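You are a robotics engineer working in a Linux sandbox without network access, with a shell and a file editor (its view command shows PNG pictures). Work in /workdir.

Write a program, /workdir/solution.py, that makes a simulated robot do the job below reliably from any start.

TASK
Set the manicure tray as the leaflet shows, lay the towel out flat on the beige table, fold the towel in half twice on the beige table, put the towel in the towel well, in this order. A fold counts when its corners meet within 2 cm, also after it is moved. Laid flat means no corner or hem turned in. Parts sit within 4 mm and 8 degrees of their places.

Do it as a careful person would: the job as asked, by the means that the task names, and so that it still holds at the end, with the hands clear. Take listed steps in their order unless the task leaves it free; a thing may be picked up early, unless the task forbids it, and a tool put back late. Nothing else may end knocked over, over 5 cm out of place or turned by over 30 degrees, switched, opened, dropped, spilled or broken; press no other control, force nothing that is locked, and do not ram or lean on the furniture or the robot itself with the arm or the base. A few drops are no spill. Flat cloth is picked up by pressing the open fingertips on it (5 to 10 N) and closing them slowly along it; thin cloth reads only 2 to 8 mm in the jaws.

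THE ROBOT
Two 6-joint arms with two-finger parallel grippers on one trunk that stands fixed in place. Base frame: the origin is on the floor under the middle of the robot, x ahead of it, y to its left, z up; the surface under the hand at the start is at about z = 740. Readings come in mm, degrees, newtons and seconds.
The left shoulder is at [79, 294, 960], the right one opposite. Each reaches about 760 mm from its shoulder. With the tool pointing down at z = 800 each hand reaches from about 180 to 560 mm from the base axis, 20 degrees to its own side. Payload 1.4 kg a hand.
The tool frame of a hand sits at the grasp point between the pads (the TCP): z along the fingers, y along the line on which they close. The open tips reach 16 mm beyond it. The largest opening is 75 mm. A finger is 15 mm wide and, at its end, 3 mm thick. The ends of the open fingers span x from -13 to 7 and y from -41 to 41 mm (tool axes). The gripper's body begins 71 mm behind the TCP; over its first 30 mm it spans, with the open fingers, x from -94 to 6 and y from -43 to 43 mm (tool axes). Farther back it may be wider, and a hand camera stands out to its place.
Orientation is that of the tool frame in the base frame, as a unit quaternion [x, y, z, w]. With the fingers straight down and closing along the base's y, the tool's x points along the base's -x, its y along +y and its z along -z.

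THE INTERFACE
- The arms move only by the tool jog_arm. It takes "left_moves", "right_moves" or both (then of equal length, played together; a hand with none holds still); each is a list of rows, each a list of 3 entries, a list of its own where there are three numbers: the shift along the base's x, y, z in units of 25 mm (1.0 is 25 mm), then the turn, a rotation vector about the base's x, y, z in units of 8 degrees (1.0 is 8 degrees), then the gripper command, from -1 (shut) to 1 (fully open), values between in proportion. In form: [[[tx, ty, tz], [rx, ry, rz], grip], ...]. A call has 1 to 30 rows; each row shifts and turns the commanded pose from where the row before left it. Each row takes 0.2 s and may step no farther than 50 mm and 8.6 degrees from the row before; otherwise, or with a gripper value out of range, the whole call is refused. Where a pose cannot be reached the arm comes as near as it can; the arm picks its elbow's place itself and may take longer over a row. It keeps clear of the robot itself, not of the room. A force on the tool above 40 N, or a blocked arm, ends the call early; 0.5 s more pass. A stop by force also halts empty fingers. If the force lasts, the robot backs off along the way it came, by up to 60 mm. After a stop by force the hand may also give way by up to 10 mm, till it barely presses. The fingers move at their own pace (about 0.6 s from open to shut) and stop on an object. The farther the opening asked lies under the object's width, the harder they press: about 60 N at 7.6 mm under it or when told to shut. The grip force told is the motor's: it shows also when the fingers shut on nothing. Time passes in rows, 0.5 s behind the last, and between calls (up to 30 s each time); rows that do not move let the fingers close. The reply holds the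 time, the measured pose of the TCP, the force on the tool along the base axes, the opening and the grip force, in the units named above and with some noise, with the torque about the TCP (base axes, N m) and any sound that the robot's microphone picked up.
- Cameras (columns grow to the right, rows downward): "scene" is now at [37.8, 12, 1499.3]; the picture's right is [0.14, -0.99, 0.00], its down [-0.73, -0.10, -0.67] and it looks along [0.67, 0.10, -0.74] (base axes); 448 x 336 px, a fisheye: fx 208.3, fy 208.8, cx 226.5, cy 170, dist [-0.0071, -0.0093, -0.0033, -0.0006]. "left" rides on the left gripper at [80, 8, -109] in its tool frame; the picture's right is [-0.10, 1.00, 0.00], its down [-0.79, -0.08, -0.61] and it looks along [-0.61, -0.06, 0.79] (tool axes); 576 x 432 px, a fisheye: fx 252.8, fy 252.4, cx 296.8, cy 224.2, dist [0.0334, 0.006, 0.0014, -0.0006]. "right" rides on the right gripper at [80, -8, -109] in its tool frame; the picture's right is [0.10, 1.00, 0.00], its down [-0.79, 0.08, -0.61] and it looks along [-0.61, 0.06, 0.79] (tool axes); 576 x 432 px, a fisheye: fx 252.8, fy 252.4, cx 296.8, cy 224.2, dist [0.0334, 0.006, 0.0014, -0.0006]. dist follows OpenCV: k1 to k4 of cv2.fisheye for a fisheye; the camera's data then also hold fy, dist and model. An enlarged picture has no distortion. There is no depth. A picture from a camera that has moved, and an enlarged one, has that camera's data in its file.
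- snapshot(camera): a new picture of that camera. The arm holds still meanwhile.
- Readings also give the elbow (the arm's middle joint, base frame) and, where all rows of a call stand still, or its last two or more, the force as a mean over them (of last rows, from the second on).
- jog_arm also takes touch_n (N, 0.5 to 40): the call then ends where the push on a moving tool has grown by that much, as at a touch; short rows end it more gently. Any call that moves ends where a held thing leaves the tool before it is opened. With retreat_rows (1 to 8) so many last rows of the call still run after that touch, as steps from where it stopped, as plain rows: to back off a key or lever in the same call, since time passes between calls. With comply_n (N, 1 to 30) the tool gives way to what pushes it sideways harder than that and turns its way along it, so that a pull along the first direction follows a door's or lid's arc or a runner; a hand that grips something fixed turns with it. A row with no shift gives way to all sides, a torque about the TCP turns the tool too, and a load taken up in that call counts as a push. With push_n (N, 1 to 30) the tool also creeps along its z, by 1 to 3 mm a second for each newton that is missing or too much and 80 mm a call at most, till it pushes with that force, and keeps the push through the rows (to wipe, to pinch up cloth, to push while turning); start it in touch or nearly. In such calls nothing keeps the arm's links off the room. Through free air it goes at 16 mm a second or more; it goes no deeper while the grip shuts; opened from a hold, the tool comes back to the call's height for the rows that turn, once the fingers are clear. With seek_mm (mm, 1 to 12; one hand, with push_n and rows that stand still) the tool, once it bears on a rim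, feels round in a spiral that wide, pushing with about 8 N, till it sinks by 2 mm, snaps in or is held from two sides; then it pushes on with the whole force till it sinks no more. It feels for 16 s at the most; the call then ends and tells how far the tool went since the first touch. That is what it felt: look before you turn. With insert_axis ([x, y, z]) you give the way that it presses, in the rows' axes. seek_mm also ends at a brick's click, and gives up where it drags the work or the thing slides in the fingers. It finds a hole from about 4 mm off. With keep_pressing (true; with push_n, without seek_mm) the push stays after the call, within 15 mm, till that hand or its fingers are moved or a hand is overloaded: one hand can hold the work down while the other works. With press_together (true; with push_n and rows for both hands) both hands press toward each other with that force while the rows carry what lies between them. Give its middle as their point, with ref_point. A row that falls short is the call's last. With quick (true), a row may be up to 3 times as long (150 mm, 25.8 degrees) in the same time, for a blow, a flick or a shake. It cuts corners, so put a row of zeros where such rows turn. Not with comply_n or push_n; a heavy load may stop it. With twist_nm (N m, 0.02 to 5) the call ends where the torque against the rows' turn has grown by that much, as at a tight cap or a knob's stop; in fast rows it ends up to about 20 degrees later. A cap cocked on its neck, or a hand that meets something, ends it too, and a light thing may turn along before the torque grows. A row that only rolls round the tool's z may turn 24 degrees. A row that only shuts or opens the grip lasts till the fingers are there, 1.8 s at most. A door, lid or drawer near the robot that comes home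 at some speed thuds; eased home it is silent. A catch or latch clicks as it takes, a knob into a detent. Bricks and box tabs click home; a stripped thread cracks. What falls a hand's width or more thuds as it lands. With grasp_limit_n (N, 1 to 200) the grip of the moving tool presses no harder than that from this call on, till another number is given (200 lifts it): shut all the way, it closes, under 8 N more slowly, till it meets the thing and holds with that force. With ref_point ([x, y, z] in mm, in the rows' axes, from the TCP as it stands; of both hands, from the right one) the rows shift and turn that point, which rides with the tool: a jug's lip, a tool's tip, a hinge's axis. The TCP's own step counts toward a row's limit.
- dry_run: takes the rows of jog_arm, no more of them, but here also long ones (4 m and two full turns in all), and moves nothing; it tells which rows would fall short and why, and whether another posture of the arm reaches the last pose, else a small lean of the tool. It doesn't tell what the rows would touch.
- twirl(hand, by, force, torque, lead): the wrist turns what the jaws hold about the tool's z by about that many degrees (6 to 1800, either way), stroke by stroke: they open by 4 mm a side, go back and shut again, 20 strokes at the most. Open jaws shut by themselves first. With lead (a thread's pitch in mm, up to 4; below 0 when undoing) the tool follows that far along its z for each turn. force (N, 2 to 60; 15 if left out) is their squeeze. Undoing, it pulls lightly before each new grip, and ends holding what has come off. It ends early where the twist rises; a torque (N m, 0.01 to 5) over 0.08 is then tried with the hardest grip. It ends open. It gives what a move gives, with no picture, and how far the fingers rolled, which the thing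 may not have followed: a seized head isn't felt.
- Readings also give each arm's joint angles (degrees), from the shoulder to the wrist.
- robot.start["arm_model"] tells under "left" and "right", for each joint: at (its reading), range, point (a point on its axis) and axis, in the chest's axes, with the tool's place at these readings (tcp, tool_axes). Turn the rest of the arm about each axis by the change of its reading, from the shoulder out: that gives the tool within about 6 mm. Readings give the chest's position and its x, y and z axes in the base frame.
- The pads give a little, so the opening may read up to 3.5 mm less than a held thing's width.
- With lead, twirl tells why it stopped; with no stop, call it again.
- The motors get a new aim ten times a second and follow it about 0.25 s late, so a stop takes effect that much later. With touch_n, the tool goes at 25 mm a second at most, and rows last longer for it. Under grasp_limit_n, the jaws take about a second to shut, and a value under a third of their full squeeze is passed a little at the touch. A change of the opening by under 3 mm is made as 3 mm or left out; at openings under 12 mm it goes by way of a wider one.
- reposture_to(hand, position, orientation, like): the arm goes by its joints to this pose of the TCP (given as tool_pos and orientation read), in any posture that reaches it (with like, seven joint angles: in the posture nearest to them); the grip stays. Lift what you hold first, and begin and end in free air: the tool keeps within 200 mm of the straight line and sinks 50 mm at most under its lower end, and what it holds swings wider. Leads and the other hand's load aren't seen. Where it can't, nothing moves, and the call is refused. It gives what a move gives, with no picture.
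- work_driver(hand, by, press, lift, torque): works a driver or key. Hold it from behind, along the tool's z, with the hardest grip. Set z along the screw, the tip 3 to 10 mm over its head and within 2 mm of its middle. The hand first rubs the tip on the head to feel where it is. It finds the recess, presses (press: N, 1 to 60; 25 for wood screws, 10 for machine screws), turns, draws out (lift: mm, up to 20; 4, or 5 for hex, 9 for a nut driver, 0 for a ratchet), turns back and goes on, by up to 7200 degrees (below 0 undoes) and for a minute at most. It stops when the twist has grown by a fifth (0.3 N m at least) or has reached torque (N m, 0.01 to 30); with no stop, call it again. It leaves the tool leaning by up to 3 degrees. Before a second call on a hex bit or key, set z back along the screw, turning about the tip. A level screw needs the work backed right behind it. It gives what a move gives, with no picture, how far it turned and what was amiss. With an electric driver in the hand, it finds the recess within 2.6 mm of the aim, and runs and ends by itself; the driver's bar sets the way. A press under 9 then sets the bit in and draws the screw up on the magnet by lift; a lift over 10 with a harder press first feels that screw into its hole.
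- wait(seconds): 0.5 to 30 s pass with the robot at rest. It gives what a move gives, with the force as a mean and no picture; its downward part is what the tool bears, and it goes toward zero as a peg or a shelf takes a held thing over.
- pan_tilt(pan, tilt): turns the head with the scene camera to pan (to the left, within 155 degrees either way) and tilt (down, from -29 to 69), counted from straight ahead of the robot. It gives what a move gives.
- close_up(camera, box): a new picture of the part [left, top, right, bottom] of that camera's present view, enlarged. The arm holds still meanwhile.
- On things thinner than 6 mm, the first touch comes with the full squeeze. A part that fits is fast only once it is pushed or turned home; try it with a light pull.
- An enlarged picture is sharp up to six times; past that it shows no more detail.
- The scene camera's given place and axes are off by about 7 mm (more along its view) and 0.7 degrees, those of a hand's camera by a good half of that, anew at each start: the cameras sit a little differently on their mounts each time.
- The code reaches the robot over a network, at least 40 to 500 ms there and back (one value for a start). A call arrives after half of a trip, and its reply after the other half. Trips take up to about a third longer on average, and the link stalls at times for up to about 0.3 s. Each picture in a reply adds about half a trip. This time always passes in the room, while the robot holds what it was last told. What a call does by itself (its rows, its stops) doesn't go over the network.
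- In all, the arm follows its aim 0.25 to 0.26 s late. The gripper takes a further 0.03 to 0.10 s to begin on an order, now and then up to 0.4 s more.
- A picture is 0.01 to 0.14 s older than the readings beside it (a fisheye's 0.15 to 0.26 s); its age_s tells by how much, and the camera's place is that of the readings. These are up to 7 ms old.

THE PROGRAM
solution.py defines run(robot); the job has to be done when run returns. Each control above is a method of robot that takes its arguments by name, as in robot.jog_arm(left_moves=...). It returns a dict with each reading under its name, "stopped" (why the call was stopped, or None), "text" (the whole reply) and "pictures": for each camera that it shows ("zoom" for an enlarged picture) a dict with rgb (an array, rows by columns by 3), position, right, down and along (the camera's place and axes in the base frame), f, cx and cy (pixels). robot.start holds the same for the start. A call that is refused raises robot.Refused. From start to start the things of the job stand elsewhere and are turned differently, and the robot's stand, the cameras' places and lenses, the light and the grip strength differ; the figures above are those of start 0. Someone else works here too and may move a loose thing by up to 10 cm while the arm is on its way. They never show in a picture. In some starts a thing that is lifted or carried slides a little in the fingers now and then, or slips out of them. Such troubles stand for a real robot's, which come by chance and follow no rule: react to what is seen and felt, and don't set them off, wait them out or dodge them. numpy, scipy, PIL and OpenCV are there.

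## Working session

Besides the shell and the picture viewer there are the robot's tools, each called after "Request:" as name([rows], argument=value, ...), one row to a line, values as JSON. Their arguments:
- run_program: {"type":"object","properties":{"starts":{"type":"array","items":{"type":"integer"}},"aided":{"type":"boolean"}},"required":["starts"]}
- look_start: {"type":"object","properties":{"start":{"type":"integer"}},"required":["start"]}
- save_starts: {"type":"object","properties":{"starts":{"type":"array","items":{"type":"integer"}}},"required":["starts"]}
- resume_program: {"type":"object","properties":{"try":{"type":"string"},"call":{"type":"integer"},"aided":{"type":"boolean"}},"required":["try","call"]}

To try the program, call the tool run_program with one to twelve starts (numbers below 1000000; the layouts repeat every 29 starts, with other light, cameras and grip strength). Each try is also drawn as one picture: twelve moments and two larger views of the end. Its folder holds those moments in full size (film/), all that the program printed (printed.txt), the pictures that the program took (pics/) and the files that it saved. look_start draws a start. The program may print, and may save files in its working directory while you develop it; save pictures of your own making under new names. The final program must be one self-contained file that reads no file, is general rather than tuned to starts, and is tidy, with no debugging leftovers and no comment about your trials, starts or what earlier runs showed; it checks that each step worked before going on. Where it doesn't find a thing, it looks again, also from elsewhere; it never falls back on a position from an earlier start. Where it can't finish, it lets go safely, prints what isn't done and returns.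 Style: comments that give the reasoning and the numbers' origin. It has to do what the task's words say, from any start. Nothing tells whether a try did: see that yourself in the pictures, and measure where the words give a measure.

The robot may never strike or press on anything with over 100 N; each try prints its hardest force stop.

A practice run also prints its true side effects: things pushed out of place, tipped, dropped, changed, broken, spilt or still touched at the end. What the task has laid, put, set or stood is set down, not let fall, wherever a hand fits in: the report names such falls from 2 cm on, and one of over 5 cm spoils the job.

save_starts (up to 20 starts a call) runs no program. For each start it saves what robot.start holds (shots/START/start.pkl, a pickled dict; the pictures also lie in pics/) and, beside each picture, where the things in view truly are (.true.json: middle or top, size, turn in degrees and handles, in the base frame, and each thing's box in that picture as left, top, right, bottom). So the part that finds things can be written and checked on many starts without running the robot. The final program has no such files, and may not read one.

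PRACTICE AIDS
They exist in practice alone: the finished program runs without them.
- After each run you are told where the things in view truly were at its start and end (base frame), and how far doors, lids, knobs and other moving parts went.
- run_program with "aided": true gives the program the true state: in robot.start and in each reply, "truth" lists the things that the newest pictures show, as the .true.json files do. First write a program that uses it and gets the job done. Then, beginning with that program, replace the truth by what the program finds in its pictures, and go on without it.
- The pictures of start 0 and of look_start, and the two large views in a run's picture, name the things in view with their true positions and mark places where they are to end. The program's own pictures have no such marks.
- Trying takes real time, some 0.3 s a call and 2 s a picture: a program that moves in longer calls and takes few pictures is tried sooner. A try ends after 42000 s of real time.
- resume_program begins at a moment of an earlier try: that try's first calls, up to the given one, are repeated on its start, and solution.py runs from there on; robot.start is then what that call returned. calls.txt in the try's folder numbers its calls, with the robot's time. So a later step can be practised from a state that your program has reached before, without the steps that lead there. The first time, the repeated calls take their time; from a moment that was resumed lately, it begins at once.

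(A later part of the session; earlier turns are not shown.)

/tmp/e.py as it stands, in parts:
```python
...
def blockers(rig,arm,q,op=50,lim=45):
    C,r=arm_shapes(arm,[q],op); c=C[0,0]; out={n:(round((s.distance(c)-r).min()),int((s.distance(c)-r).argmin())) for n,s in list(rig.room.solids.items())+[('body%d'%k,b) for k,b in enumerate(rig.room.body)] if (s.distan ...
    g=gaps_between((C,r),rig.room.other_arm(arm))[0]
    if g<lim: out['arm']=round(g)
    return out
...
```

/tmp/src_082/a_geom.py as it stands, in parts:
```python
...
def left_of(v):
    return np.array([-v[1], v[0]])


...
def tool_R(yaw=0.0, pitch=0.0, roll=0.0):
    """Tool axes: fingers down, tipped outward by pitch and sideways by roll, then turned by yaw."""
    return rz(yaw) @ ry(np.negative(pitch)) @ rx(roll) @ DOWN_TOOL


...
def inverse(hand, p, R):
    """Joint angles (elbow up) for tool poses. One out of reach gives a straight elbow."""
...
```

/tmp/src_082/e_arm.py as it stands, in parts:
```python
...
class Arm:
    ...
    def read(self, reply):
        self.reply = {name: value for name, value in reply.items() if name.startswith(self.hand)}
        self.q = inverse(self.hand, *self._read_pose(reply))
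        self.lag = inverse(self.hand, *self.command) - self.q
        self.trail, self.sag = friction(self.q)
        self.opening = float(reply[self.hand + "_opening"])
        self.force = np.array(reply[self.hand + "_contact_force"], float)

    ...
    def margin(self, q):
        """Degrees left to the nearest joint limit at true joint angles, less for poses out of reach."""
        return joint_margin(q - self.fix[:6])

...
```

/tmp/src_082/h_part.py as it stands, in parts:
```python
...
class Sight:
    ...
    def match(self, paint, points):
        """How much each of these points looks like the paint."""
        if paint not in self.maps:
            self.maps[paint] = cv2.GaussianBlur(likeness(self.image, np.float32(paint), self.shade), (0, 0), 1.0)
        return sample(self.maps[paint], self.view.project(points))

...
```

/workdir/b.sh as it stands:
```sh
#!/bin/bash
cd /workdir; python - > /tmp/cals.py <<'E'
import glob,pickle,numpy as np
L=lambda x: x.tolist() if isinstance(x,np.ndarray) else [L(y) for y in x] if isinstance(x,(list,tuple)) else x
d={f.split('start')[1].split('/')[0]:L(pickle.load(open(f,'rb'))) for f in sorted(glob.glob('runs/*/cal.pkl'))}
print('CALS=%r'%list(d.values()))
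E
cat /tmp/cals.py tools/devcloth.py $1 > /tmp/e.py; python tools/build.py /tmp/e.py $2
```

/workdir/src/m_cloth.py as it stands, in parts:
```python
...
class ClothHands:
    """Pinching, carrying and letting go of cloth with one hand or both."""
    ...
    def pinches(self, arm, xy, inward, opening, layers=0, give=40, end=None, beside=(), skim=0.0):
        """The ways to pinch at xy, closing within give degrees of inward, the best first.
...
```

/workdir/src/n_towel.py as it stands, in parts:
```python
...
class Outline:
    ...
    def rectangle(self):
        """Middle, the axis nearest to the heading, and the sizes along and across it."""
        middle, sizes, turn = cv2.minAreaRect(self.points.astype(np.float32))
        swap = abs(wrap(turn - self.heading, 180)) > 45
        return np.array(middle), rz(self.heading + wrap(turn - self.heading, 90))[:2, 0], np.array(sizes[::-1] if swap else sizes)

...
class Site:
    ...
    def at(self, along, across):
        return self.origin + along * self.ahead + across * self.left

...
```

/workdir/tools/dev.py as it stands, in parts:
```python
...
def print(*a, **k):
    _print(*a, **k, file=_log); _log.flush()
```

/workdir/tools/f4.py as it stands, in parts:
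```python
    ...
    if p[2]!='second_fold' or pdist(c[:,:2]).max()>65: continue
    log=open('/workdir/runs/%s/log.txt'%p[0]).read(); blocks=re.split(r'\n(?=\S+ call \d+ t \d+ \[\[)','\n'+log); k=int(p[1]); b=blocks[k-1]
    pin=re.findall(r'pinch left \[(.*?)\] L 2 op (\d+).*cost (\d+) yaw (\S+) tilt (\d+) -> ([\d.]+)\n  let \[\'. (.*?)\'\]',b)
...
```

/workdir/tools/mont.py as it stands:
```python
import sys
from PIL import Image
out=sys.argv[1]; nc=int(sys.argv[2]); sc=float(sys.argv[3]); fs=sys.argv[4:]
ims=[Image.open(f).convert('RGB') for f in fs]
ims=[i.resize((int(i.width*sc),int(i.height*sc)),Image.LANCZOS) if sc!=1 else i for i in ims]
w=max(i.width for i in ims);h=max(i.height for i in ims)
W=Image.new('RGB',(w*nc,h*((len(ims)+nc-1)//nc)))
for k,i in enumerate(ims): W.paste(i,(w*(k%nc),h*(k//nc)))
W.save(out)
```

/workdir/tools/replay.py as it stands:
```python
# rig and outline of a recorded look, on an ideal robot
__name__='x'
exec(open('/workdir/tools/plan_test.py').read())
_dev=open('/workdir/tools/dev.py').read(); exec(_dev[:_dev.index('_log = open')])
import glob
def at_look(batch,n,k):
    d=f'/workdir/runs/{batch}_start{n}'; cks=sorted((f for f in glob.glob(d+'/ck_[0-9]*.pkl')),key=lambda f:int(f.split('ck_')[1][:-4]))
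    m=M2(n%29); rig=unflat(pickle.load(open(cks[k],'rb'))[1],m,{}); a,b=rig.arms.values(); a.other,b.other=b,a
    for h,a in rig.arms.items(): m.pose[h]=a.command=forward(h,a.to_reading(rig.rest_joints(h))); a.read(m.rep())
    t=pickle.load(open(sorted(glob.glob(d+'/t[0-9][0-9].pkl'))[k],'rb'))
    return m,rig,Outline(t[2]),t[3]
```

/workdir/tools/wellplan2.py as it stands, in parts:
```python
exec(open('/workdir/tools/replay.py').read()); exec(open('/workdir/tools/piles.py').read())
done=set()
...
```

Request:
run_program(starts=[1,9,18,28,25,23,2,10,15,16,20,22], aided=true)

```text
start 1: the program ran to its end; ended at 376 s after 170 calls; force stops 0; side effects: none; picture: runs/085_start1/film.png
truly, at the start (base frame, mm): manicure tray middle [385.0, -49.0, 752.0], turned -91.0 degrees; hand lotion bottle middle [468.0, -427.0, 758.0], turned 4.0 degrees; cleanser bottle middle [348.0, -471.0, 782.0], turned -127.0 degrees; shine block middle [304.0, -408.0, 782.0], turned -79.0 degrees; salon file middle [524.0, -246.0, 805.0], turned -88.0 degrees; soaking cup middle [529.0, -316.0, 769.0], turned 127.0 degrees; cuticle cream jar middle [515.0, -491.0, 762.0], turned 22.0 degrees; dappen pot middle [458.0, -296.0, 766.0], turned -3.0 degrees; cuticle pusher middle [379.0, -332.0, 806.0], turned -88.0 degrees; towel middle [475.0, 195.0, 764.0], its own corners [[572.0, 256.0, 744.0], [485.0, 208.0, 743.0], [319.0, 156.0, 749.0], [517.0, 267.0, 763.0]], 25% lying open; beige table top [627.0, -440.0, 740.0], turned -90.0 degrees; towel well top [324.0, -47.0, 746.0], turned -91.0 degrees; manicure board middle [413.0, -290.0, 754.0], turned -88.0 degrees
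truly, at the end (base frame, mm): manicure tray middle [385.0, -49.0, 752.0], turned -91.0 degrees; hand lotion bottle middle [468.0, -427.0, 758.0], turned 4.0 degrees; cleanser bottle middle [348.0, -471.0, 782.0], turned -127.0 degrees; shine block middle [304.0, -408.0, 782.0], turned -79.0 degrees; salon file middle [524.0, -246.0, 805.0], turned -88.0 degrees; soaking cup middle [529.0, -316.0, 769.0], turned 127.0 degrees; cuticle cream jar middle [515.0, -491.0, 762.0], turned 22.0 degrees; dappen pot middle [458.0, -296.0, 766.0], turned -3.0 degrees; cuticle pusher middle [379.0, -332.0, 806.0], turned -88.0 degrees; towel middle [332.0, -46.0, 759.0], its own corners [[278.0, -128.0, 754.0], [275.0, -129.0, 760.0], [286.0, -128.0, 768.0], [291.0, -133.0, 749.0]], 27% lying open; beige table top [627.0, -440.0, 740.0], turned -90.0 degrees; towel well top [324.0, -47.0, 746.0], turned -91.0 degrees

start 9: the program ran to its end; ended at 484 s after 212 calls; force stops 0; side effects: none; picture: runs/085_start9/film.png
truly, at the start (base frame, mm): manicure tray middle [417.0, -14.0, 752.0], turned -173.0 degrees; hand lotion bottle middle [395.0, -294.0, 797.0], turned 99.0 degrees; cleanser bottle middle [347.0, -363.0, 790.0], turned -162.0 degrees; shine block middle [520.0, -284.0, 790.0], turned 177.0 degrees; salon file middle [595.0, -286.0, 805.0], turned -90.0 degrees; soaking cup middle [456.0, -415.0, 765.0], turned 100.0 degrees; cuticle cream jar middle [285.0, -341.0, 762.0], turned 178.0 degrees; dappen pot middle [636.0, -136.0, 758.0], turned -130.0 degrees; cuticle pusher middle [447.0, -365.0, 806.0], turned -90.0 degrees; towel middle [457.0, 222.0, 764.0], its own corners [[539.0, 299.0, 744.0], [466.0, 230.0, 743.0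], [315.0, 148.0, 749.0], [477.0, 308.0, 747.0]], 26% lying open; beige table top [677.0, -440.0, 740.0], turned -90.0 degrees; towel well top [409.0, 47.0, 746.0], turned -173.0 degrees; manicure board middle [482.0, -325.0, 754.0], turned -90.0 degrees
truly, at the end (base frame, mm): manicure tray middle [422.0, -42.0, 752.0], turned -173.0 degrees; hand lotion bottle middle [395.0, -294.0, 797.0], turned 99.0 degrees; cleanser bottle middle [347.0, -363.0, 790.0], turned -162.0 degrees; shine block middle [520.0, -284.0, 790.0], turned 177.0 degrees; salon file middle [595.0, -286.0, 805.0], turned -90.0 degrees; soaking cup middle [456.0, -415.0, 765.0], turned 100.0 degrees; cuticle cream jar middle [285.0, -341.0, 762.0], turned 178.0 degrees; dappen pot middle [636.0, -136.0, 758.0], turned -130.0 degrees; towel middle [406.0, 29.0, 759.0], its own corners [[495.0, -6.0, 756.0], [503.0, -2.0, 761.0], [500.0, 3.0, 771.0], [498.0, -1.0, 749.0]], 26% lying open; beige table top [677.0, -440.0, 740.0], turned -90.0 degrees; towel well top [414.0, 20.0, 746.0], turned -173.0 degrees

start 18: the program ran to its end; ended at 483 s after 210 calls; force stops 1, the hardest at 43 N; side effects: none; picture: runs/085_start18/film.png
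truly, at the start (base frame, mm): manicure tray middle [425.0, -77.0, 752.0], turned -103.0 degrees; hand lotion bottle middle [530.0, -460.0, 789.0], turned -111.0 degrees; cleanser bottle middle [460.0, -417.0, 790.0], turned 121.0 degrees; shine block middle [532.0, -572.0, 782.0], turned 28.0 degrees; salon file middle [523.0, -315.0, 805.0], turned -90.0 degrees; soaking cup middle [311.0, -520.0, 761.0], turned 170.0 degrees; cuticle cream jar middle [288.0, -353.0, 770.0], turned 35.0 degrees; dappen pot middle [369.0, -349.0, 766.0], turned 149.0 degrees; cuticle pusher middle [375.0, -395.0, 806.0], turned -90.0 degrees; towel middle [462.0, 127.0, 763.0], its own corners [[563.0, 184.0, 745.0], [471.0, 140.0, 743.0], [302.0, 109.0, 747.0], [510.0, 202.0, 755.0]], 26% lying open; beige table top [627.0, -490.0, 740.0], turned -90.0 degrees; towel well top [364.0, -63.0, 746.0], turned -103.0 degrees; manicure board middle [410.0, -355.0, 754.0], turned -90.0 degrees
truly, at the end (base frame, mm): manicure tray middle [429.0, -109.0, 752.0], turned -99.0 degrees; hand lotion bottle middle [530.0, -460.0, 789.0], turned -111.0 degrees; cleanser bottle middle [460.0, -417.0, 790.0], turned 121.0 degrees; shine block middle [532.0, -572.0, 782.0], turned 28.0 degrees; salon file middle [523.0, -315.0, 805.0], turned -90.0 degrees; soaking cup middle [311.0, -520.0, 761.0], turned 170.0 degrees; cuticle cream jar middle [288.0, -353.0, 770.0], turned 35.0 degrees; dappen pot middle [369.0, -349.0, 766.0], turned 149.0 degrees; cuticle pusher middle [375.0, -395.0, 806.0], turned -90.0 degrees; towel middle [380.0, -100.0, 759.0], its own corners [[308.0, -163.0, 749.0], [307.0, -169.0, 757.0], [313.0, -170.0, 768.0], [321.0, -171.0, 749.0]], 27% lying open;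 beige table top [627.0, -490.0, 740.0], turned -90.0 degrees; towel well top [368.0, -99.0, 746.0], turned -99.0 degrees

start 28: the program ran to its end; ended at 422 s after 187 calls; force stops 0; side effects: none; picture: runs/085_start28/film.png
truly, at the start (base frame, mm): manicure tray middle [366.0, -61.0, 752.0], turned -75.0 degrees; hand lotion bottle middle [495.0, -481.0, 789.0], turned 80.0 degrees; cleanser bottle middle [542.0, -304.0, 782.0], turned -180.0 degrees; shine block middle [533.0, -418.0, 782.0], turned 84.0 degrees; salon file middle [471.0, -257.0, 805.0], turned -90.0 degrees; soaking cup middle [450.0, -409.0, 761.0], turned 78.0 degrees; cuticle cream jar middle [221.0, -294.0, 770.0], turned -29.0 degrees; dappen pot middle [296.0, -450.0, 758.0], turned -134.0 degrees; cuticle pusher middle [324.0, -339.0, 806.0], turned -90.0 degrees; towel middle [373.0, 169.0, 765.0], its own corners [[430.0, 266.0, 743.0], [367.0, 179.0, 743.0], [246.0, 63.0, 752.0], [378.0, 249.0, 757.0]], 27% lying open; beige table top [577.0, -440.0, 740.0], turned -90.0 degrees; towel well top [306.0, -77.0, 746.0], turned -75.0 degrees; manicure board middle [359.0, -298.0, 754.0], turned -90.0 degrees
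truly, at the end (base frame, mm): manicure tray middle [367.0, -66.0, 752.0], turned -74.0 degrees; hand lotion bottle middle [495.0, -481.0, 789.0], turned 80.0 degrees; cleanser bottle middle [542.0, -304.0, 782.0], turned -180.0 degrees; shine block middle [533.0, -418.0, 782.0], turned 84.0 degrees; salon file middle [471.0, -257.0, 805.0], turned -90.0 degrees; soaking cup middle [450.0, -409.0, 761.0], turned 78.0 degrees; cuticle cream jar middle [221.0, -294.0, 770.0], turned -29.0 degrees; dappen pot middle [296.0, -450.0, 758.0], turned -134.0 degrees; towel middle [319.0, -75.0, 758.0], its own corners [[294.0, -171.0, 754.0], [290.0, -168.0, 762.0], [296.0, -167.0, 768.0], [301.0, -171.0, 749.0]], 27% lying open; beige table top [577.0, -440.0, 740.0], turned -90.0 degrees; towel well top [308.0, -83.0, 746.0], turned -74.0 degrees

start 25: the program ran to its end; ended at 473 s after 212 calls; force stops 0; side effects: none; picture: runs/085_start25/film.png
truly, at the start (base frame, mm): manicure tray middle [508.0, -10.0, 752.0], turned -1.0 degrees; hand lotion bottle middle [351.0, -535.0, 789.0], turned 96.0 degrees; cleanser bottle middle [530.0, -276.0, 790.0], turned 29.0 degrees; shine block middle [528.0, -445.0, 752.0], turned 0.0 degrees; salon file middle [573.0, -265.0, 805.0], turned -90.0 degrees; soaking cup middle [312.0, -436.0, 761.0], turned -35.0 degrees; cuticle cream jar middle [379.0, -240.0, 770.0], turned 88.0 degrees; dappen pot middle [612.0, -430.0, 758.0], turned -22.0 degrees; cuticle pusher middle [425.0, -345.0, 806.0], turned -90.0 degrees; towel middle [517.0, 248.0, 763.0], its own corners [[613.0, 309.0, 744.0], [527.0, 258.0, 743.0], [357.0, 207.0, 747.0], [568.0, 321.0, 763.0]], 29% lying open; beige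 table top [678.0, -440.0, 740.0], turned -90.0 degrees; towel well top [507.0, -72.0, 746.0], turned -1.0 degrees; manicure board middle [460.0, -305.0, 754.0], turned -90.0 degrees
truly, at the end (base frame, mm): manicure tray middle [507.0, -35.0, 752.0], turned -2.0 degrees; hand lotion bottle middle [351.0, -535.0, 789.0], turned 96.0 degrees; cleanser bottle middle [530.0, -276.0, 790.0], turned 29.0 degrees; shine block middle [528.0, -445.0, 752.0], turned 0.0 degrees; salon file middle [573.0, -265.0, 805.0], turned -90.0 degrees; soaking cup middle [312.0, -436.0, 761.0], turned -35.0 degrees; cuticle cream jar middle [379.0, -240.0, 770.0], turned 88.0 degrees; dappen pot middle [612.0, -430.0, 758.0], turned -22.0 degrees; cuticle pusher middle [425.0, -345.0, 806.0], turned -90.0 degrees; towel middle [489.0, -89.0, 760.0], its own corners [[562.0, -140.0, 752.0], [579.0, -155.0, 757.0], [580.0, -133.0, 773.0], [558.0, -135.0, 749.0]], 28% lying open; beige table top [678.0, -440.0, 740.0], turned -90.0 degrees; towel well top [504.0, -97.0, 746.0], turned -2.0 degrees

start 23: the program ran to its end; ended at 380 s after 174 calls; force stops 0; side effects: none; picture: runs/085_start23/film.png
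truly, at the start (base frame, mm): manicure tray middle [447.0, -110.0, 752.0], turned 94.0 degrees; hand lotion bottle middle [472.0, -544.0, 789.0], turned 45.0 degrees; cleanser bottle middle [474.0, -248.0, 767.0], turned 3.0 degrees; shine block middle [595.0, -433.0, 782.0], turned 70.0 degrees; salon file middle [523.0, -316.0, 805.0], turned -90.0 degrees; soaking cup middle [398.0, -305.0, 769.0], turned -140.0 degrees; cuticle cream jar middle [321.0, -356.0, 770.0], turned -57.0 degrees; dappen pot middle [405.0, -472.0, 758.0], turned -9.0 degrees; cuticle pusher middle [375.0, -395.0, 806.0], turned -90.0 degrees; towel middle [467.0, 146.0, 762.0], its own corners [[543.0, 227.0, 744.0], [473.0, 155.0, 743.0], [320.0, 69.0, 748.0], [493.0, 229.0, 750.0]], 30% lying open; beige table top [627.0, -490.0, 740.0], turned -90.0 degrees; towel well top [509.0, -106.0, 746.0], turned 94.0 degrees; manicure board middle [410.0, -355.0, 754.0], turned -90.0 degrees
truly, at the end (base frame, mm): manicure tray middle [447.0, -110.0, 752.0], turned 94.0 degrees; hand lotion bottle middle [472.0, -544.0, 789.0], turned 45.0 degrees; cleanser bottle middle [474.0, -248.0, 767.0], turned 3.0 degrees; shine block middle [595.0, -433.0, 782.0], turned 70.0 degrees; salon file middle [523.0, -316.0, 805.0], turned -90.0 degrees; soaking cup middle [398.0, -305.0, 769.0], turned -140.0 degrees; cuticle cream jar middle [321.0, -356.0, 770.0], turned -57.0 degrees; dappen pot middle [405.0, -472.0, 758.0], turned -9.0 degrees; cuticle pusher middle [375.0, -395.0, 806.0], turned -90.0 degrees; towel middle [435.0, 218.0, 760.0], its own corners [[449.0, 155.0, 769.0], [468.0, 162.0, 752.0], [433.0, 103.0, 743.0], [435.0, 163.0, 784.0]], 25% lying open; beige table top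 [627.0, -490.0, 740.0], turned -90.0 degrees; towel well top [509.0, -106.0, 746.0], turned 94.0 degrees

start 2: the program ran to its end; ended at 521 s after 221 calls; force stops 0; side effects: none; picture: runs/085_start2/film.png
truly, at the start (base frame, mm): manicure tray middle [395.0, -58.0, 752.0], turned -5.0 degrees; hand lotion bottle middle [490.0, -350.0, 797.0], turned 58.0 degrees; cleanser bottle middle [382.0, -529.0, 782.0], turned 90.0 degrees; shine block middle [285.0, -410.0, 790.0], turned -176.0 degrees; salon file middle [466.0, -303.0, 805.0], turned -89.0 degrees; soaking cup middle [197.0, -516.0, 761.0], turned 81.0 degrees; cuticle cream jar middle [536.0, -460.0, 762.0], turned -140.0 degrees; dappen pot middle [444.0, -489.0, 758.0], turned -60.0 degrees; cuticle pusher middle [319.0, -385.0, 806.0], turned -89.0 degrees; towel middle [360.0, 171.0, 764.0], its own corners [[473.0, 206.0, 745.0], [372.0, 177.0, 743.0], [197.0, 188.0, 755.0], [425.0, 215.0, 757.0]], 28% lying open; beige table top [577.0, -490.0, 740.0], turned -90.0 degrees; towel well top [390.0, -120.0, 746.0], turned -5.0 degrees; manicure board middle [354.0, -344.0, 754.0], turned -89.0 degrees
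truly, at the end (base frame, mm): manicure tray middle [398.0, -89.0, 752.0], turned -3.0 degrees; hand lotion bottle middle [490.0, -350.0, 797.0], turned 58.0 degrees; cleanser bottle middle [382.0, -529.0, 782.0], turned 90.0 degrees; shine block middle [285.0, -410.0, 790.0], turned -176.0 degrees; salon file middle [466.0, -303.0, 805.0], turned -89.0 degrees; soaking cup middle [197.0, -516.0, 761.0], turned 81.0 degrees; cuticle cream jar middle [536.0, -460.0, 762.0], turned -140.0 degrees; dappen pot middle [444.0, -489.0, 758.0], turned -60.0 degrees; cuticle pusher middle [319.0, -385.0, 806.0], turned -89.0 degrees; towel middle [450.0, 250.0, 752.0], its own corners [[365.0, 363.0, 750.0], [486.0, 284.0, 753.0], [464.0, 277.0, 760.0], [358.0, 355.0, 743.0]], 37% lying open; towel well top [395.0, -150.0, 746.0], turned -3.0 degrees

start 10: the program ran to its end; ended at 413 s after 199 calls; force stops 0; side effects: none; picture: runs/085_start10/film.png
truly, at the start (base frame, mm): manicure tray middle [421.0, -88.0, 752.0], turned -79.0 degrees; hand lotion bottle middle [588.0, -526.0, 789.0], turned -62.0 degrees; cleanser bottle middle [578.0, -263.0, 755.0], turned -74.0 degrees; shine block middle [342.0, -317.0, 790.0], turned -7.0 degrees; salon file middle [496.0, -290.0, 805.0], turned -83.0 degrees; soaking cup middle [285.0, -442.0, 766.0], turned 34.0 degrees; cuticle cream jar middle [556.0, -364.0, 767.0], turned -107.0 degrees; dappen pot middle [487.0, -487.0, 758.0], turned 48.0 degrees; cuticle pusher middle [358.0, -386.0, 806.0], turned -83.0 degrees; towel middle [487.0, 195.0, 761.0], its own corners [[583.0, 252.0, 746.0], [495.0, 203.0, 742.0], [325.0, 166.0, 751.0], [539.0, 282.0, 748.0]], 32% lying open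; beige table top [627.0, -490.0, 740.0], turned -90.0 degrees; towel well top [360.0, -100.0, 746.0], turned -79.0 degrees; manicure board middle [388.0, -342.0, 754.0], turned -83.0 degrees
truly, at the end (base frame, mm): manicure tray middle [423.0, -118.0, 752.0], turned -74.0 degrees; hand lotion bottle middle [588.0, -526.0, 789.0], turned -62.0 degrees; cleanser bottle middle [578.0, -263.0, 755.0], turned -74.0 degrees; shine block middle [342.0, -317.0, 790.0], turned -7.0 degrees; salon file middle [496.0, -290.0, 805.0], turned -83.0 degrees; soaking cup middle [285.0, -442.0, 766.0], turned 34.0 degrees; cuticle cream jar middle [556.0, -364.0, 767.0], turned -107.0 degrees; dappen pot middle [487.0, -487.0, 758.0], turned 48.0 degrees; towel middle [426.0, 199.0, 750.0], its own corners [[345.0, 321.0, 750.0], [476.0, 205.0, 760.0], [444.0, 198.0, 760.0], [342.0, 314.0, 744.0]], 40% lying open; beige table top [627.0, -490.0, 740.0], turned -90.0 degrees; towel well top [364.0, -135.0, 746.0], turned -74.0 degrees

start 15: the program ran to its end; ended at 422 s after 188 calls; force stops 0; side effects: none; picture: runs/085_start15/film.png
truly, at the start (base frame, mm): manicure tray middle [456.0, -40.0, 752.0], turned -102.0 degrees; hand lotion bottle middle [530.0, -504.0, 789.0], turned -154.0 degrees; cleanser bottle middle [588.0, -462.0, 782.0], turned 166.0 degrees; shine block middle [291.0, -218.0, 782.0], turned 171.0 degrees; salon file middle [573.0, -265.0, 805.0], turned -90.0 degrees; soaking cup middle [290.0, -340.0, 765.0], turned 88.0 degrees; cuticle cream jar middle [330.0, -469.0, 762.0], turned -130.0 degrees; dappen pot middle [623.0, -513.0, 758.0], turned -5.0 degrees; cuticle pusher middle [425.0, -345.0,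 806.0], turned -90.0 degrees; towel middle [457.0, 189.0, 764.0], its own corners [[532.0, 274.0, 744.0], [463.0, 201.0, 743.0], [313.0, 115.0, 753.0], [486.0, 270.0, 750.0]], 27% lying open; beige table top [677.0, -440.0, 740.0], turned -90.0 degrees; towel well top [395.0, -27.0, 746.0], turned -102.0 degrees; manicure board middle [460.0, -305.0, 754.0], turned -90.0 degrees
truly, at the end (base frame, mm): manicure tray middle [456.0, -60.0, 752.0], turned -99.0 degrees; hand lotion bottle middle [530.0, -504.0, 789.0], turned -154.0 degrees; cleanser bottle middle [588.0, -462.0, 782.0], turned 166.0 degrees; shine block middle [291.0, -218.0, 782.0], turned 171.0 degrees; salon file middle [573.0, -265.0, 805.0], turned -90.0 degrees; soaking cup middle [290.0, -340.0, 765.0], turned 88.0 degrees; cuticle cream jar middle [330.0, -469.0, 762.0], turned -130.0 degrees; cuticle pusher middle [425.0, -345.0, 806.0], turned -90.0 degrees; towel middle [424.0, 277.0, 751.0], its own corners [[329.0, 391.0, 748.0], [474.0, 297.0, 758.0], [442.0, 270.0, 772.0], [324.0, 377.0, 743.0]], 42% lying open; beige table top [677.0, -440.0, 740.0], turned -90.0 degrees; towel well top [395.0, -50.0, 746.0], turned -99.0 degrees

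start 16: the program ran to its end; ended at 500 s after 231 calls; force stops 0; side effects: none; picture: runs/085_start16/film.png
truly, at the start (base frame, mm): manicure tray middle [414.0, -6.0, 752.0], turned -79.0 degrees; hand lotion bottle middle [270.0, -291.0, 797.0], turned 104.0 degrees; cleanser bottle middle [592.0, -247.0, 755.0], turned -90.0 degrees; shine block middle [439.0, -470.0, 782.0], turned 2.0 degrees; salon file middle [512.0, -210.0, 805.0], turned -90.0 degrees; soaking cup middle [504.0, -409.0, 761.0], turned 66.0 degrees; cuticle cream jar middle [289.0, -209.0, 770.0], turned -90.0 degrees; dappen pot middle [585.0, -328.0, 758.0], turned -136.0 degrees; cuticle pusher middle [365.0, -291.0, 806.0], turned -90.0 degrees; towel middle [384.0, 307.0, 763.0], its own corners [[495.0, 340.0, 745.0], [401.0, 313.0, 743.0], [221.0, 313.0, 751.0], [448.0, 366.0, 752.0]], 28% lying open; beige table top [627.0, -390.0, 740.0], turned -90.0 degrees; towel well top [353.0, -18.0, 746.0], turned -79.0 degrees; manicure board middle [400.0, -251.0, 754.0], turned -90.0 degrees
truly, at the end (base frame, mm): manicure tray middle [415.0, -15.0, 752.0], turned -77.0 degrees; hand lotion bottle middle [270.0, -291.0, 797.0], turned 104.0 degrees; cleanser bottle middle [592.0, -247.0, 755.0], turned -90.0 degrees; shine block middle [439.0, -470.0, 782.0], turned 2.0 degrees; salon file middle [512.0, -210.0, 805.0], turned -90.0 degrees; soaking cup middle [504.0, -409.0, 761.0], turned 66.0 degrees; cuticle cream jar middle [289.0, -209.0, 770.0], turned -90.0 degrees; dappen pot middle [585.0, -328.0, 758.0], turned -136.0 degrees; towel middle [398.0, 275.0, 750.0], its own corners [[305.0, 388.0, 750.0], [439.0, 305.0, 757.0], [408.0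, 278.0, 766.0], [299.0, 380.0, 743.0]], 41% lying open; beige table top [627.0, -390.0, 740.0], turned -90.0 degrees; towel well top [355.0, -28.0, 746.0], turned -77.0 degrees

start 20: the program ran to its end; ended at 426 s after 215 calls; force stops 0; side effects: none; picture: runs/085_start20/film.png
truly, at the start (base frame, mm): manicure tray middle [403.0, -81.0, 752.0], turned -90.0 degrees; hand lotion bottle middle [260.0, -513.0, 789.0], turned -160.0 degrees; cleanser bottle middle [472.0, -444.0, 782.0], turned 25.0 degrees; shine block middle [578.0, -254.0, 752.0], turned -91.0 degrees; salon file middle [480.0, -262.0, 805.0], turned -93.0 degrees; soaking cup middle [233.0, -302.0, 769.0], turned 103.0 degrees; cuticle cream jar middle [334.0, -239.0, 770.0], turned 161.0 degrees; dappen pot middle [407.0, -491.0, 758.0], turned 145.0 degrees; cuticle pusher middle [328.0, -334.0, 806.0], turned -93.0 degrees; towel middle [388.0, 264.0, 763.0], its own corners [[501.0, 276.0, 743.0], [397.0, 267.0, 742.0], [236.0, 285.0, 750.0], [458.0, 327.0, 747.0]], 31% lying open; beige table top [577.0, -440.0, 740.0], turned -90.0 degrees; towel well top [341.0, -80.0, 746.0], turned -90.0 degrees; manicure board middle [365.0, -296.0, 754.0], turned -93.0 degrees
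truly, at the end (base frame, mm): manicure tray middle [403.0, -81.0, 752.0], turned -90.0 degrees; hand lotion bottle middle [260.0, -513.0, 789.0], turned -160.0 degrees; cleanser bottle middle [472.0, -444.0, 782.0], turned 25.0 degrees; shine block middle [578.0, -254.0, 752.0], turned -91.0 degrees; salon file middle [480.0, -262.0, 805.0], turned -93.0 degrees; soaking cup middle [233.0, -302.0, 769.0], turned 103.0 degrees; cuticle cream jar middle [334.0, -239.0, 770.0], turned 161.0 degrees; dappen pot middle [407.0, -491.0, 758.0], turned 145.0 degrees; towel middle [461.0, 297.0, 751.0], its own corners [[480.0, 273.0, 754.0], [356.0, 196.0, 747.0], [353.0, 205.0, 743.0], [479.0, 289.0, 759.0]], 40% lying open; beige table top [577.0, -440.0, 740.0], turned -90.0 degrees; towel well top [341.0, -80.0, 746.0], turned -90.0 degrees

start 22: the program ran to its end; ended at 426 s after 201 calls; force stops 0; side effects: none; picture: runs/085_start22/film.png
truly, at the start (base frame, mm): manicure tray middle [429.0, 1.0, 752.0], turned -78.0 degrees; hand lotion bottle middle [345.0, -239.0, 797.0], turned 155.0 degrees; cleanser bottle middle [467.0, -278.0, 790.0], turned 128.0 degrees; shine block middle [521.0, -263.0, 790.0], turned -128.0 degrees; salon file middle [523.0, -215.0, 805.0], turned -90.0 degrees; soaking cup middle [466.0, -390.0, 761.0], turned -24.0 degrees; cuticle cream jar middle [368.0, -500.0, 762.0], turned -49.0 degrees; dappen pot middle [353.0, -432.0, 758.0], turned 95.0 degrees; cuticle pusher middle [375.0, -295.0, 806.0], turned -90.0 degrees; towel middle [407.0, 314.0, 763.0], its own corners [[507.0, 364.0, 745.0], [414.0, 324.0, 743.0], [244.0, 303.0, 753.0], [460.0, 383.0, 750.0]], 26% lying open; beige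 table top [627.0, -390.0, 740.0], turned -90.0 degrees; towel well top [369.0, -12.0, 746.0], turned -78.0 degrees; manicure board middle [410.0, -255.0, 754.0], turned -90.0 degrees
truly, at the end (base frame, mm): manicure tray middle [433.0, -20.0, 752.0], turned -73.0 degrees; hand lotion bottle middle [345.0, -239.0, 797.0], turned 155.0 degrees; cleanser bottle middle [467.0, -278.0, 790.0], turned 128.0 degrees; shine block middle [521.0, -263.0, 790.0], turned -128.0 degrees; salon file middle [523.0, -215.0, 805.0], turned -90.0 degrees; soaking cup middle [466.0, -390.0, 761.0], turned -24.0 degrees; cuticle cream jar middle [368.0, -500.0, 762.0], turned -49.0 degrees; dappen pot middle [353.0, -432.0, 758.0], turned 95.0 degrees; towel middle [416.0, 324.0, 752.0], its own corners [[435.0, 289.0, 758.0], [323.0, 216.0, 748.0], [320.0, 223.0, 743.0], [432.0, 317.0, 759.0]], 38% lying open; beige table top [627.0, -390.0, 740.0], turned -90.0 degrees; towel well top [373.0, -37.0, 746.0], turned -73.0 degrees
```

```bash
cd /workdir; cat var.sh; for d in runs/085_*; do echo "== $d $(grep -E '^side' $d/log.txt)"; grep -E '^VAR|TROUBLE|EXC|STOP' $d/log.txt | cut -c5-190; done
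```

```text
#!/bin/bash
# var.sh 'dict(...)' ck
cd /workdir; sed -i "1s/.*/VAR=$1/" ${3:-exp31.py}; ./b.sh ${3:-exp31.py} $2
== runs/085_start1 side -1
F2     e   9.4  -1.4 side [12, 21, 9] end [-3, 0, -6] gap 21 [181, 144]  t 297
SQ     e   9.4  -1.4 side [12, 21, 9] end [-3, 0, -6] gap 21 [182, 144] TROUBLE no tap t 297
WELL   e   8.6  -3.6 side [12, 21, 7] end [-4, -6, -6] gap 22 [175, 146]  t 349
WSQ    e   3.7  -2.5 side [12, 15, 4] end [-7, -6, -6] gap 16 [175, 144] gap 13 l pitch 0 cost 18 floor 746 [1, 0, 3] [-2, 0, 3] t 375
== runs/085_start10 side -1
F2     e  13.0  -1.2 side [7, 24, 9] end [-2, -5, 1] gap 24 [182, 147]  t 356
SQ     e   3.5  -1.5 side [7, 15, -1] end [-2, -6, 1] gap 17 [181, 144] gap 13 l pitch -30 cost 41 floor 740 [0, -1, 2] [-2, 1, 2] t 378
O40    e -107.0 -124.8 side [7, -99, -108] end [-2, -142, -110] gap 175 [173, 263] w 8.5 pitch 0 t 413
== runs/085_start15 side -1
F2     e   3.8   3.2 side [14, 12, 9] end [-5, 4, -3] gap 15 [184, 137]  t 381
SQ     e   3.8   3.2 side [14, 12, 9] end [-5, 4, -3] gap 15 [184, 138] TROUBLE no tap t 381
O40    e -110.0 -123.7 side [14, -91, -115] end [-6, -144, -110] gap 173 [173, 265] w 8.7 pitch 0 t 421
== runs/085_start16 side -1
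F2     e  14.0  -9.3 side [10, 24, 14] end [-5, -9, -14] gap 25 [187, 145]  t 341
SQ     e  11.8  -7.8 side [10, 22, 12] end [-4, -8, -11] gap 23 [184, 144] gap 13 l pitch -30 cost 43 floor 740 [0, -1, 1] [-2, -3, -2] t 365
O90    e -255.6   1.7 side [9, -247, -255] end [-5, 3, -5] gap 264 [176, 275] w 5.7 pitch 0 t 396
F2     e  18.1 -14.2 side [9, 29, 16] end [-6, -12, -22] gap 32 [190, 148]  t 437
SQ     e  13.4 -11.2 side [9, 23, 12] end [-5, -10, -18] gap 26 [188, 144] gap 13 l pitch -30 cost 21 floor 740 [0, 2, 2] [-1, -3, -3] t 460
O40    e -103.3 -112.4 side [7, -88, -112] end [-7, -132, -99] gap 159 [177, 261] w 6.1 pitch 0 t 499
== runs/085_start18 side -1
F2     e   0.3   4.5 side [10, 8, 2] end [-7, 3, -1] gap 12 [181, 139]  t 401
SQ     e   0.3   4.5 side [10, 8, 2] end [-7, 3, -1] gap 12 [181, 139] TROUBLE no tap t 401
OP the arm stopped: stopped in row 20 (left hand): the force on the tool passed its limit at 43 N (the readings are from after the stop); the commanded p [('left', [-6.0, 15.0, 60.0, -91
WELL   e   7.3   1.9 side [13, 16, 12] end [-4, 2, -2] gap 16 [172, 140]  t 457
WSQ    e   4.0   3.2 side [14, 14, 8] end [-6, 0, 0] gap 15 [174, 140] gap 13 l pitch 10 cost 19 floor 746 [1, -1, 2] [-4, -3, 3] t 482
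== runs/085_start2 side -1
F2     e  10.4  -2.8 side [8, 18, 11] end [-7, -4, -8] gap 18 [188, 141]  t 401
SQ     e  10.4  -2.8 side [8, 18, 11] end [-7, -4, -8] gap 18 [188, 141] TROUBLE no tap t 401
O90    e -202.3 -30.6 side [8, -140, -257] end [-7, -62, -6] gap 265 [172, 275] w 5.7 pitch -20 t 437
F2     e -17.3 -51.4 side [10, -41, 16] end [-7, -92, -18] gap 100 [194, 148]  t 480
SQ     e -16.5 -51.7 side [10, -39, 16] end [-7, -92, -18] gap 100 [194, 148] TROUBLE no tap t 480
O40    e -89.4 -105.1 side [7, -83, -88] end [-8, -120, -98] gap 146 [183, 250] w 7.5 pitch 0 t 519
== runs/085_start20 side 1
F2     e   4.0   0.3 side [8, 11, 5] end [-2, 0, -2] gap 11 [184, 138]  t 286
SQ     e   1.7   0.7 side [7, 8, 3] end [-4, -1, -3] gap 9 [183, 135] gap 13 l pitch 0 cost 5 floor 740 [0, 0, 1] [-1, 3, -3] t 307
O90    e -254.7   6.6 side [8, -246, -255] end [-4, 5, 5] gap 264 [173, 270] w 8.4 pitch 0 t 336
F2     e   4.8  -4.4 side [7, 12, 5] end [-4, -6, -7] gap 14 [184, 138]  t 374
SQ     e   2.8  -4.5 side [8, 9, 4] end [-5, -7, -7] gap 12 [184, 137] gap 13 l pitch 0 cost 0 floor 740 [0, 1, 1] [0, 4, -3] t 395
O40    e -111.7 -98.1 side [8, -100, -115] end [-5, -103, -98] gap 154 [182, 275] w 7.6 pitch 0 t 425
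== runs/085_start22 side 1
F2     e   3.0  -0.0 side [6, 9, 3] end [-3, 0, -3] gap 9 [184, 136]  t 370
SQ     e   1.4  -0.7 side [6, 8, 1] end [-3, -2, -2] gap 8 [184, 137] gap 13 l pitch 0 cost 0 floor 740 [0, 1, 1] [-1, 4, -3] t 393
O40    e -97.2 -100.4 side [7, -80, -108] end [-4, -106, -99] gap 149 [180, 266] w 8.2 pitch 10 t 425
== runs/085_start23 side 1
F2     e   1.0  -0.5 side [12, 8, 6] end [-8, -4, -5] gap 14 [188, 138]  t 317
SQ     e  -0.9   1.1 side [10, 6, 3] end [-9, -4, -3] gap 14 [186, 138] gap 13 r pitch -20 cost 32 floor 740 [0, 0, 2] [-2, -1, 3] t 348
O40    e -16.9  22.1 side [-68, -52, -50] end [5, 17, 33] gap 69 [133, 231] w 8.3 pitch 0 t 379
== runs/085_start25 side -1
F2     e  16.1  -0.0 side [7, 28, 12] end [0, 4, -4] gap 28 [177, 152]  t 381
SQ     e  16.1   0.0 side [7, 28, 12] end [0, 4, -4] gap 28 [177, 152] TROUBLE no tap t 381
WELL   e   8.2  18.9 side [5, 22, 0] end [4, 19, 22] gap 29 [196, 145]  t 446
WSQ    e   8.0  19.0 side [5, 22, 0] end [4, 19, 22] gap 29 [196, 145] gap 13 r pitch 20 cost 77 floor 764 [2, -1, 3] [0, 1, 1] t 471
== runs/085_start28 side -1
F2     e  10.3  -7.1 side [10, 20, 10] end [0, -3, -11] gap 20 [181, 143]  t 341
SQ     e  10.3  -7.1 side [10, 20, 10] end [0, -3, -11] gap 20 [181, 143] TROUBLE no tap t 341
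WELL   e   9.6  -4.3 side [12, 20, 10] end [-3, -6, -6] gap 21 [176, 144]  t 396
WSQ    e   2.8  -4.9 side [6, 9, 3] end [-3, -7, -6] gap 11 [175, 139] gap 13 l pitch 10 cost 19 floor 746 [0, 0, 1] [-3, -2, 2] t 421
== runs/085_start9 side -1
F2     e   2.1   2.4 side [9, 10, 3] end [-3, 1, 1] gap 10 [182, 139]  t 397
SQ     e   2.1   2.4 side [9, 10, 3] end [-2, 1, 1] gap 10 [182, 139] TROUBLE no tap t 397
WELL   e  -0.1   5.7 side [7, 7, 0] end [-7, 3, 1] gap 11 [188, 137]  t 455
WSQ    e  -2.6   5.8 side [4, 2, -3] end [-4, 5, 3] gap 10 [189, 137] gap 13 l pitch 30 cost 33 floor 746 [1, 1, 2] [-5, 2, -2] t 482
```

```bash
cd /workdir && cat > /tmp/t.py <<'E'
exec(open('/workdir/tools/replay.py').read())
for n in (1,15,18,2,25,28,9,10,16):
    tags=[l.split()[0] for l in open(f'/workdir/runs/085_start{n}/log.txt') if re.match(r'\S+ call \d+ t \d+ \[\[',l)]
    m,rig,o,c=at_look('085',n,tags.index('F2')); H=ClothHands(rig); mid,a,(L,W)=o.rectangle(); out=left_of(a); corner=mid-L/2*a+W/2*out; r=[]
    for along in (30,55):
        xy=corner+along*a+10*out
        for arm in rig.arms.values():
            p=H.pinches(arm,xy,-out,10.,0,90); r.append(p and (round(p[0].cost),int(p[0].askew),int(p[0].pitch),round(p[0].yaw)))
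    arm=rig.arms['left']; q=arm.inverse(at(xy,760),tool_R(0,0))
    print(n,corner.round(),'side %.0f front %.0f'%(rig.side,rig.front),r,blockers(rig,arm,q,10),arm.margin(q).round())
E
sed -i '1s/^/import re\n/' /tmp/t.py; python /tmp/t.py; python tools/mont.py v/m.png 5 0.75 $(for s in 1 28 16; do ls runs/085_start$s/t*.png | sed -n 5,9p; done)
```

```text
1 [308. 404.] side 474 front 206 [(10, -30, -20, -25), [], (10, -30, -20, -25), []] {'wall': (11, 226), 'sill': (-27, 227)} 40.0
15 [307. 401.] side 486 front 250 [(6, -40, -10, -33), [], (7, -40, -10, -33), []] {'wall': (24, 226), 'sill': (-21, 228)} 41.0
18 [313. 349.] side 420 front 222 [(10, -30, -20, -27), [], (10, -30, -20, -27), []] {'wall': (23, 207), 'sill': (-24, 227)} 42.0
2 [341. 397.] side 435 front 182 [(31, -30, -30, -28), [], (47, 80, 49, 82), []] {'wall': (-16, 226), 'sill': (-23, 234)} 36.0
25 [305. 443.] side 472 front 262 [(54, 80, 49, 84), [], (58, 90, 49, 94), []] {'wall': (-34, 226), 'sill': (-59, 227)} 39.0
28 [324. 444.] side 478 front 190 [(30, -20, -30, -22), [], (29, -20, -30, -22), []] {'wall': (-21, 226), 'sill': (-39, 234)} 37.0
9 [306. 423.] side 466 front 258 [(27, -40, -30, -37), [], (29, -40, -30, -37), []] {'wall': (-16, 226), 'sill': (-52, 227)} 40.0
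10 [307. 356.] side 441 front 190 [(5, -30, -10, -25), [], (4, -30, -10, -25), []] {'wall': (34, 226), 'sill': (-9, 227)} 43.0
16 [291. 455.] side 534 front 204 [(10, -30, -20, -26), [], (9, -20, -20, -16), []] {'wall': (13, 226), 'sill': (-18, 227)} 41.0
```

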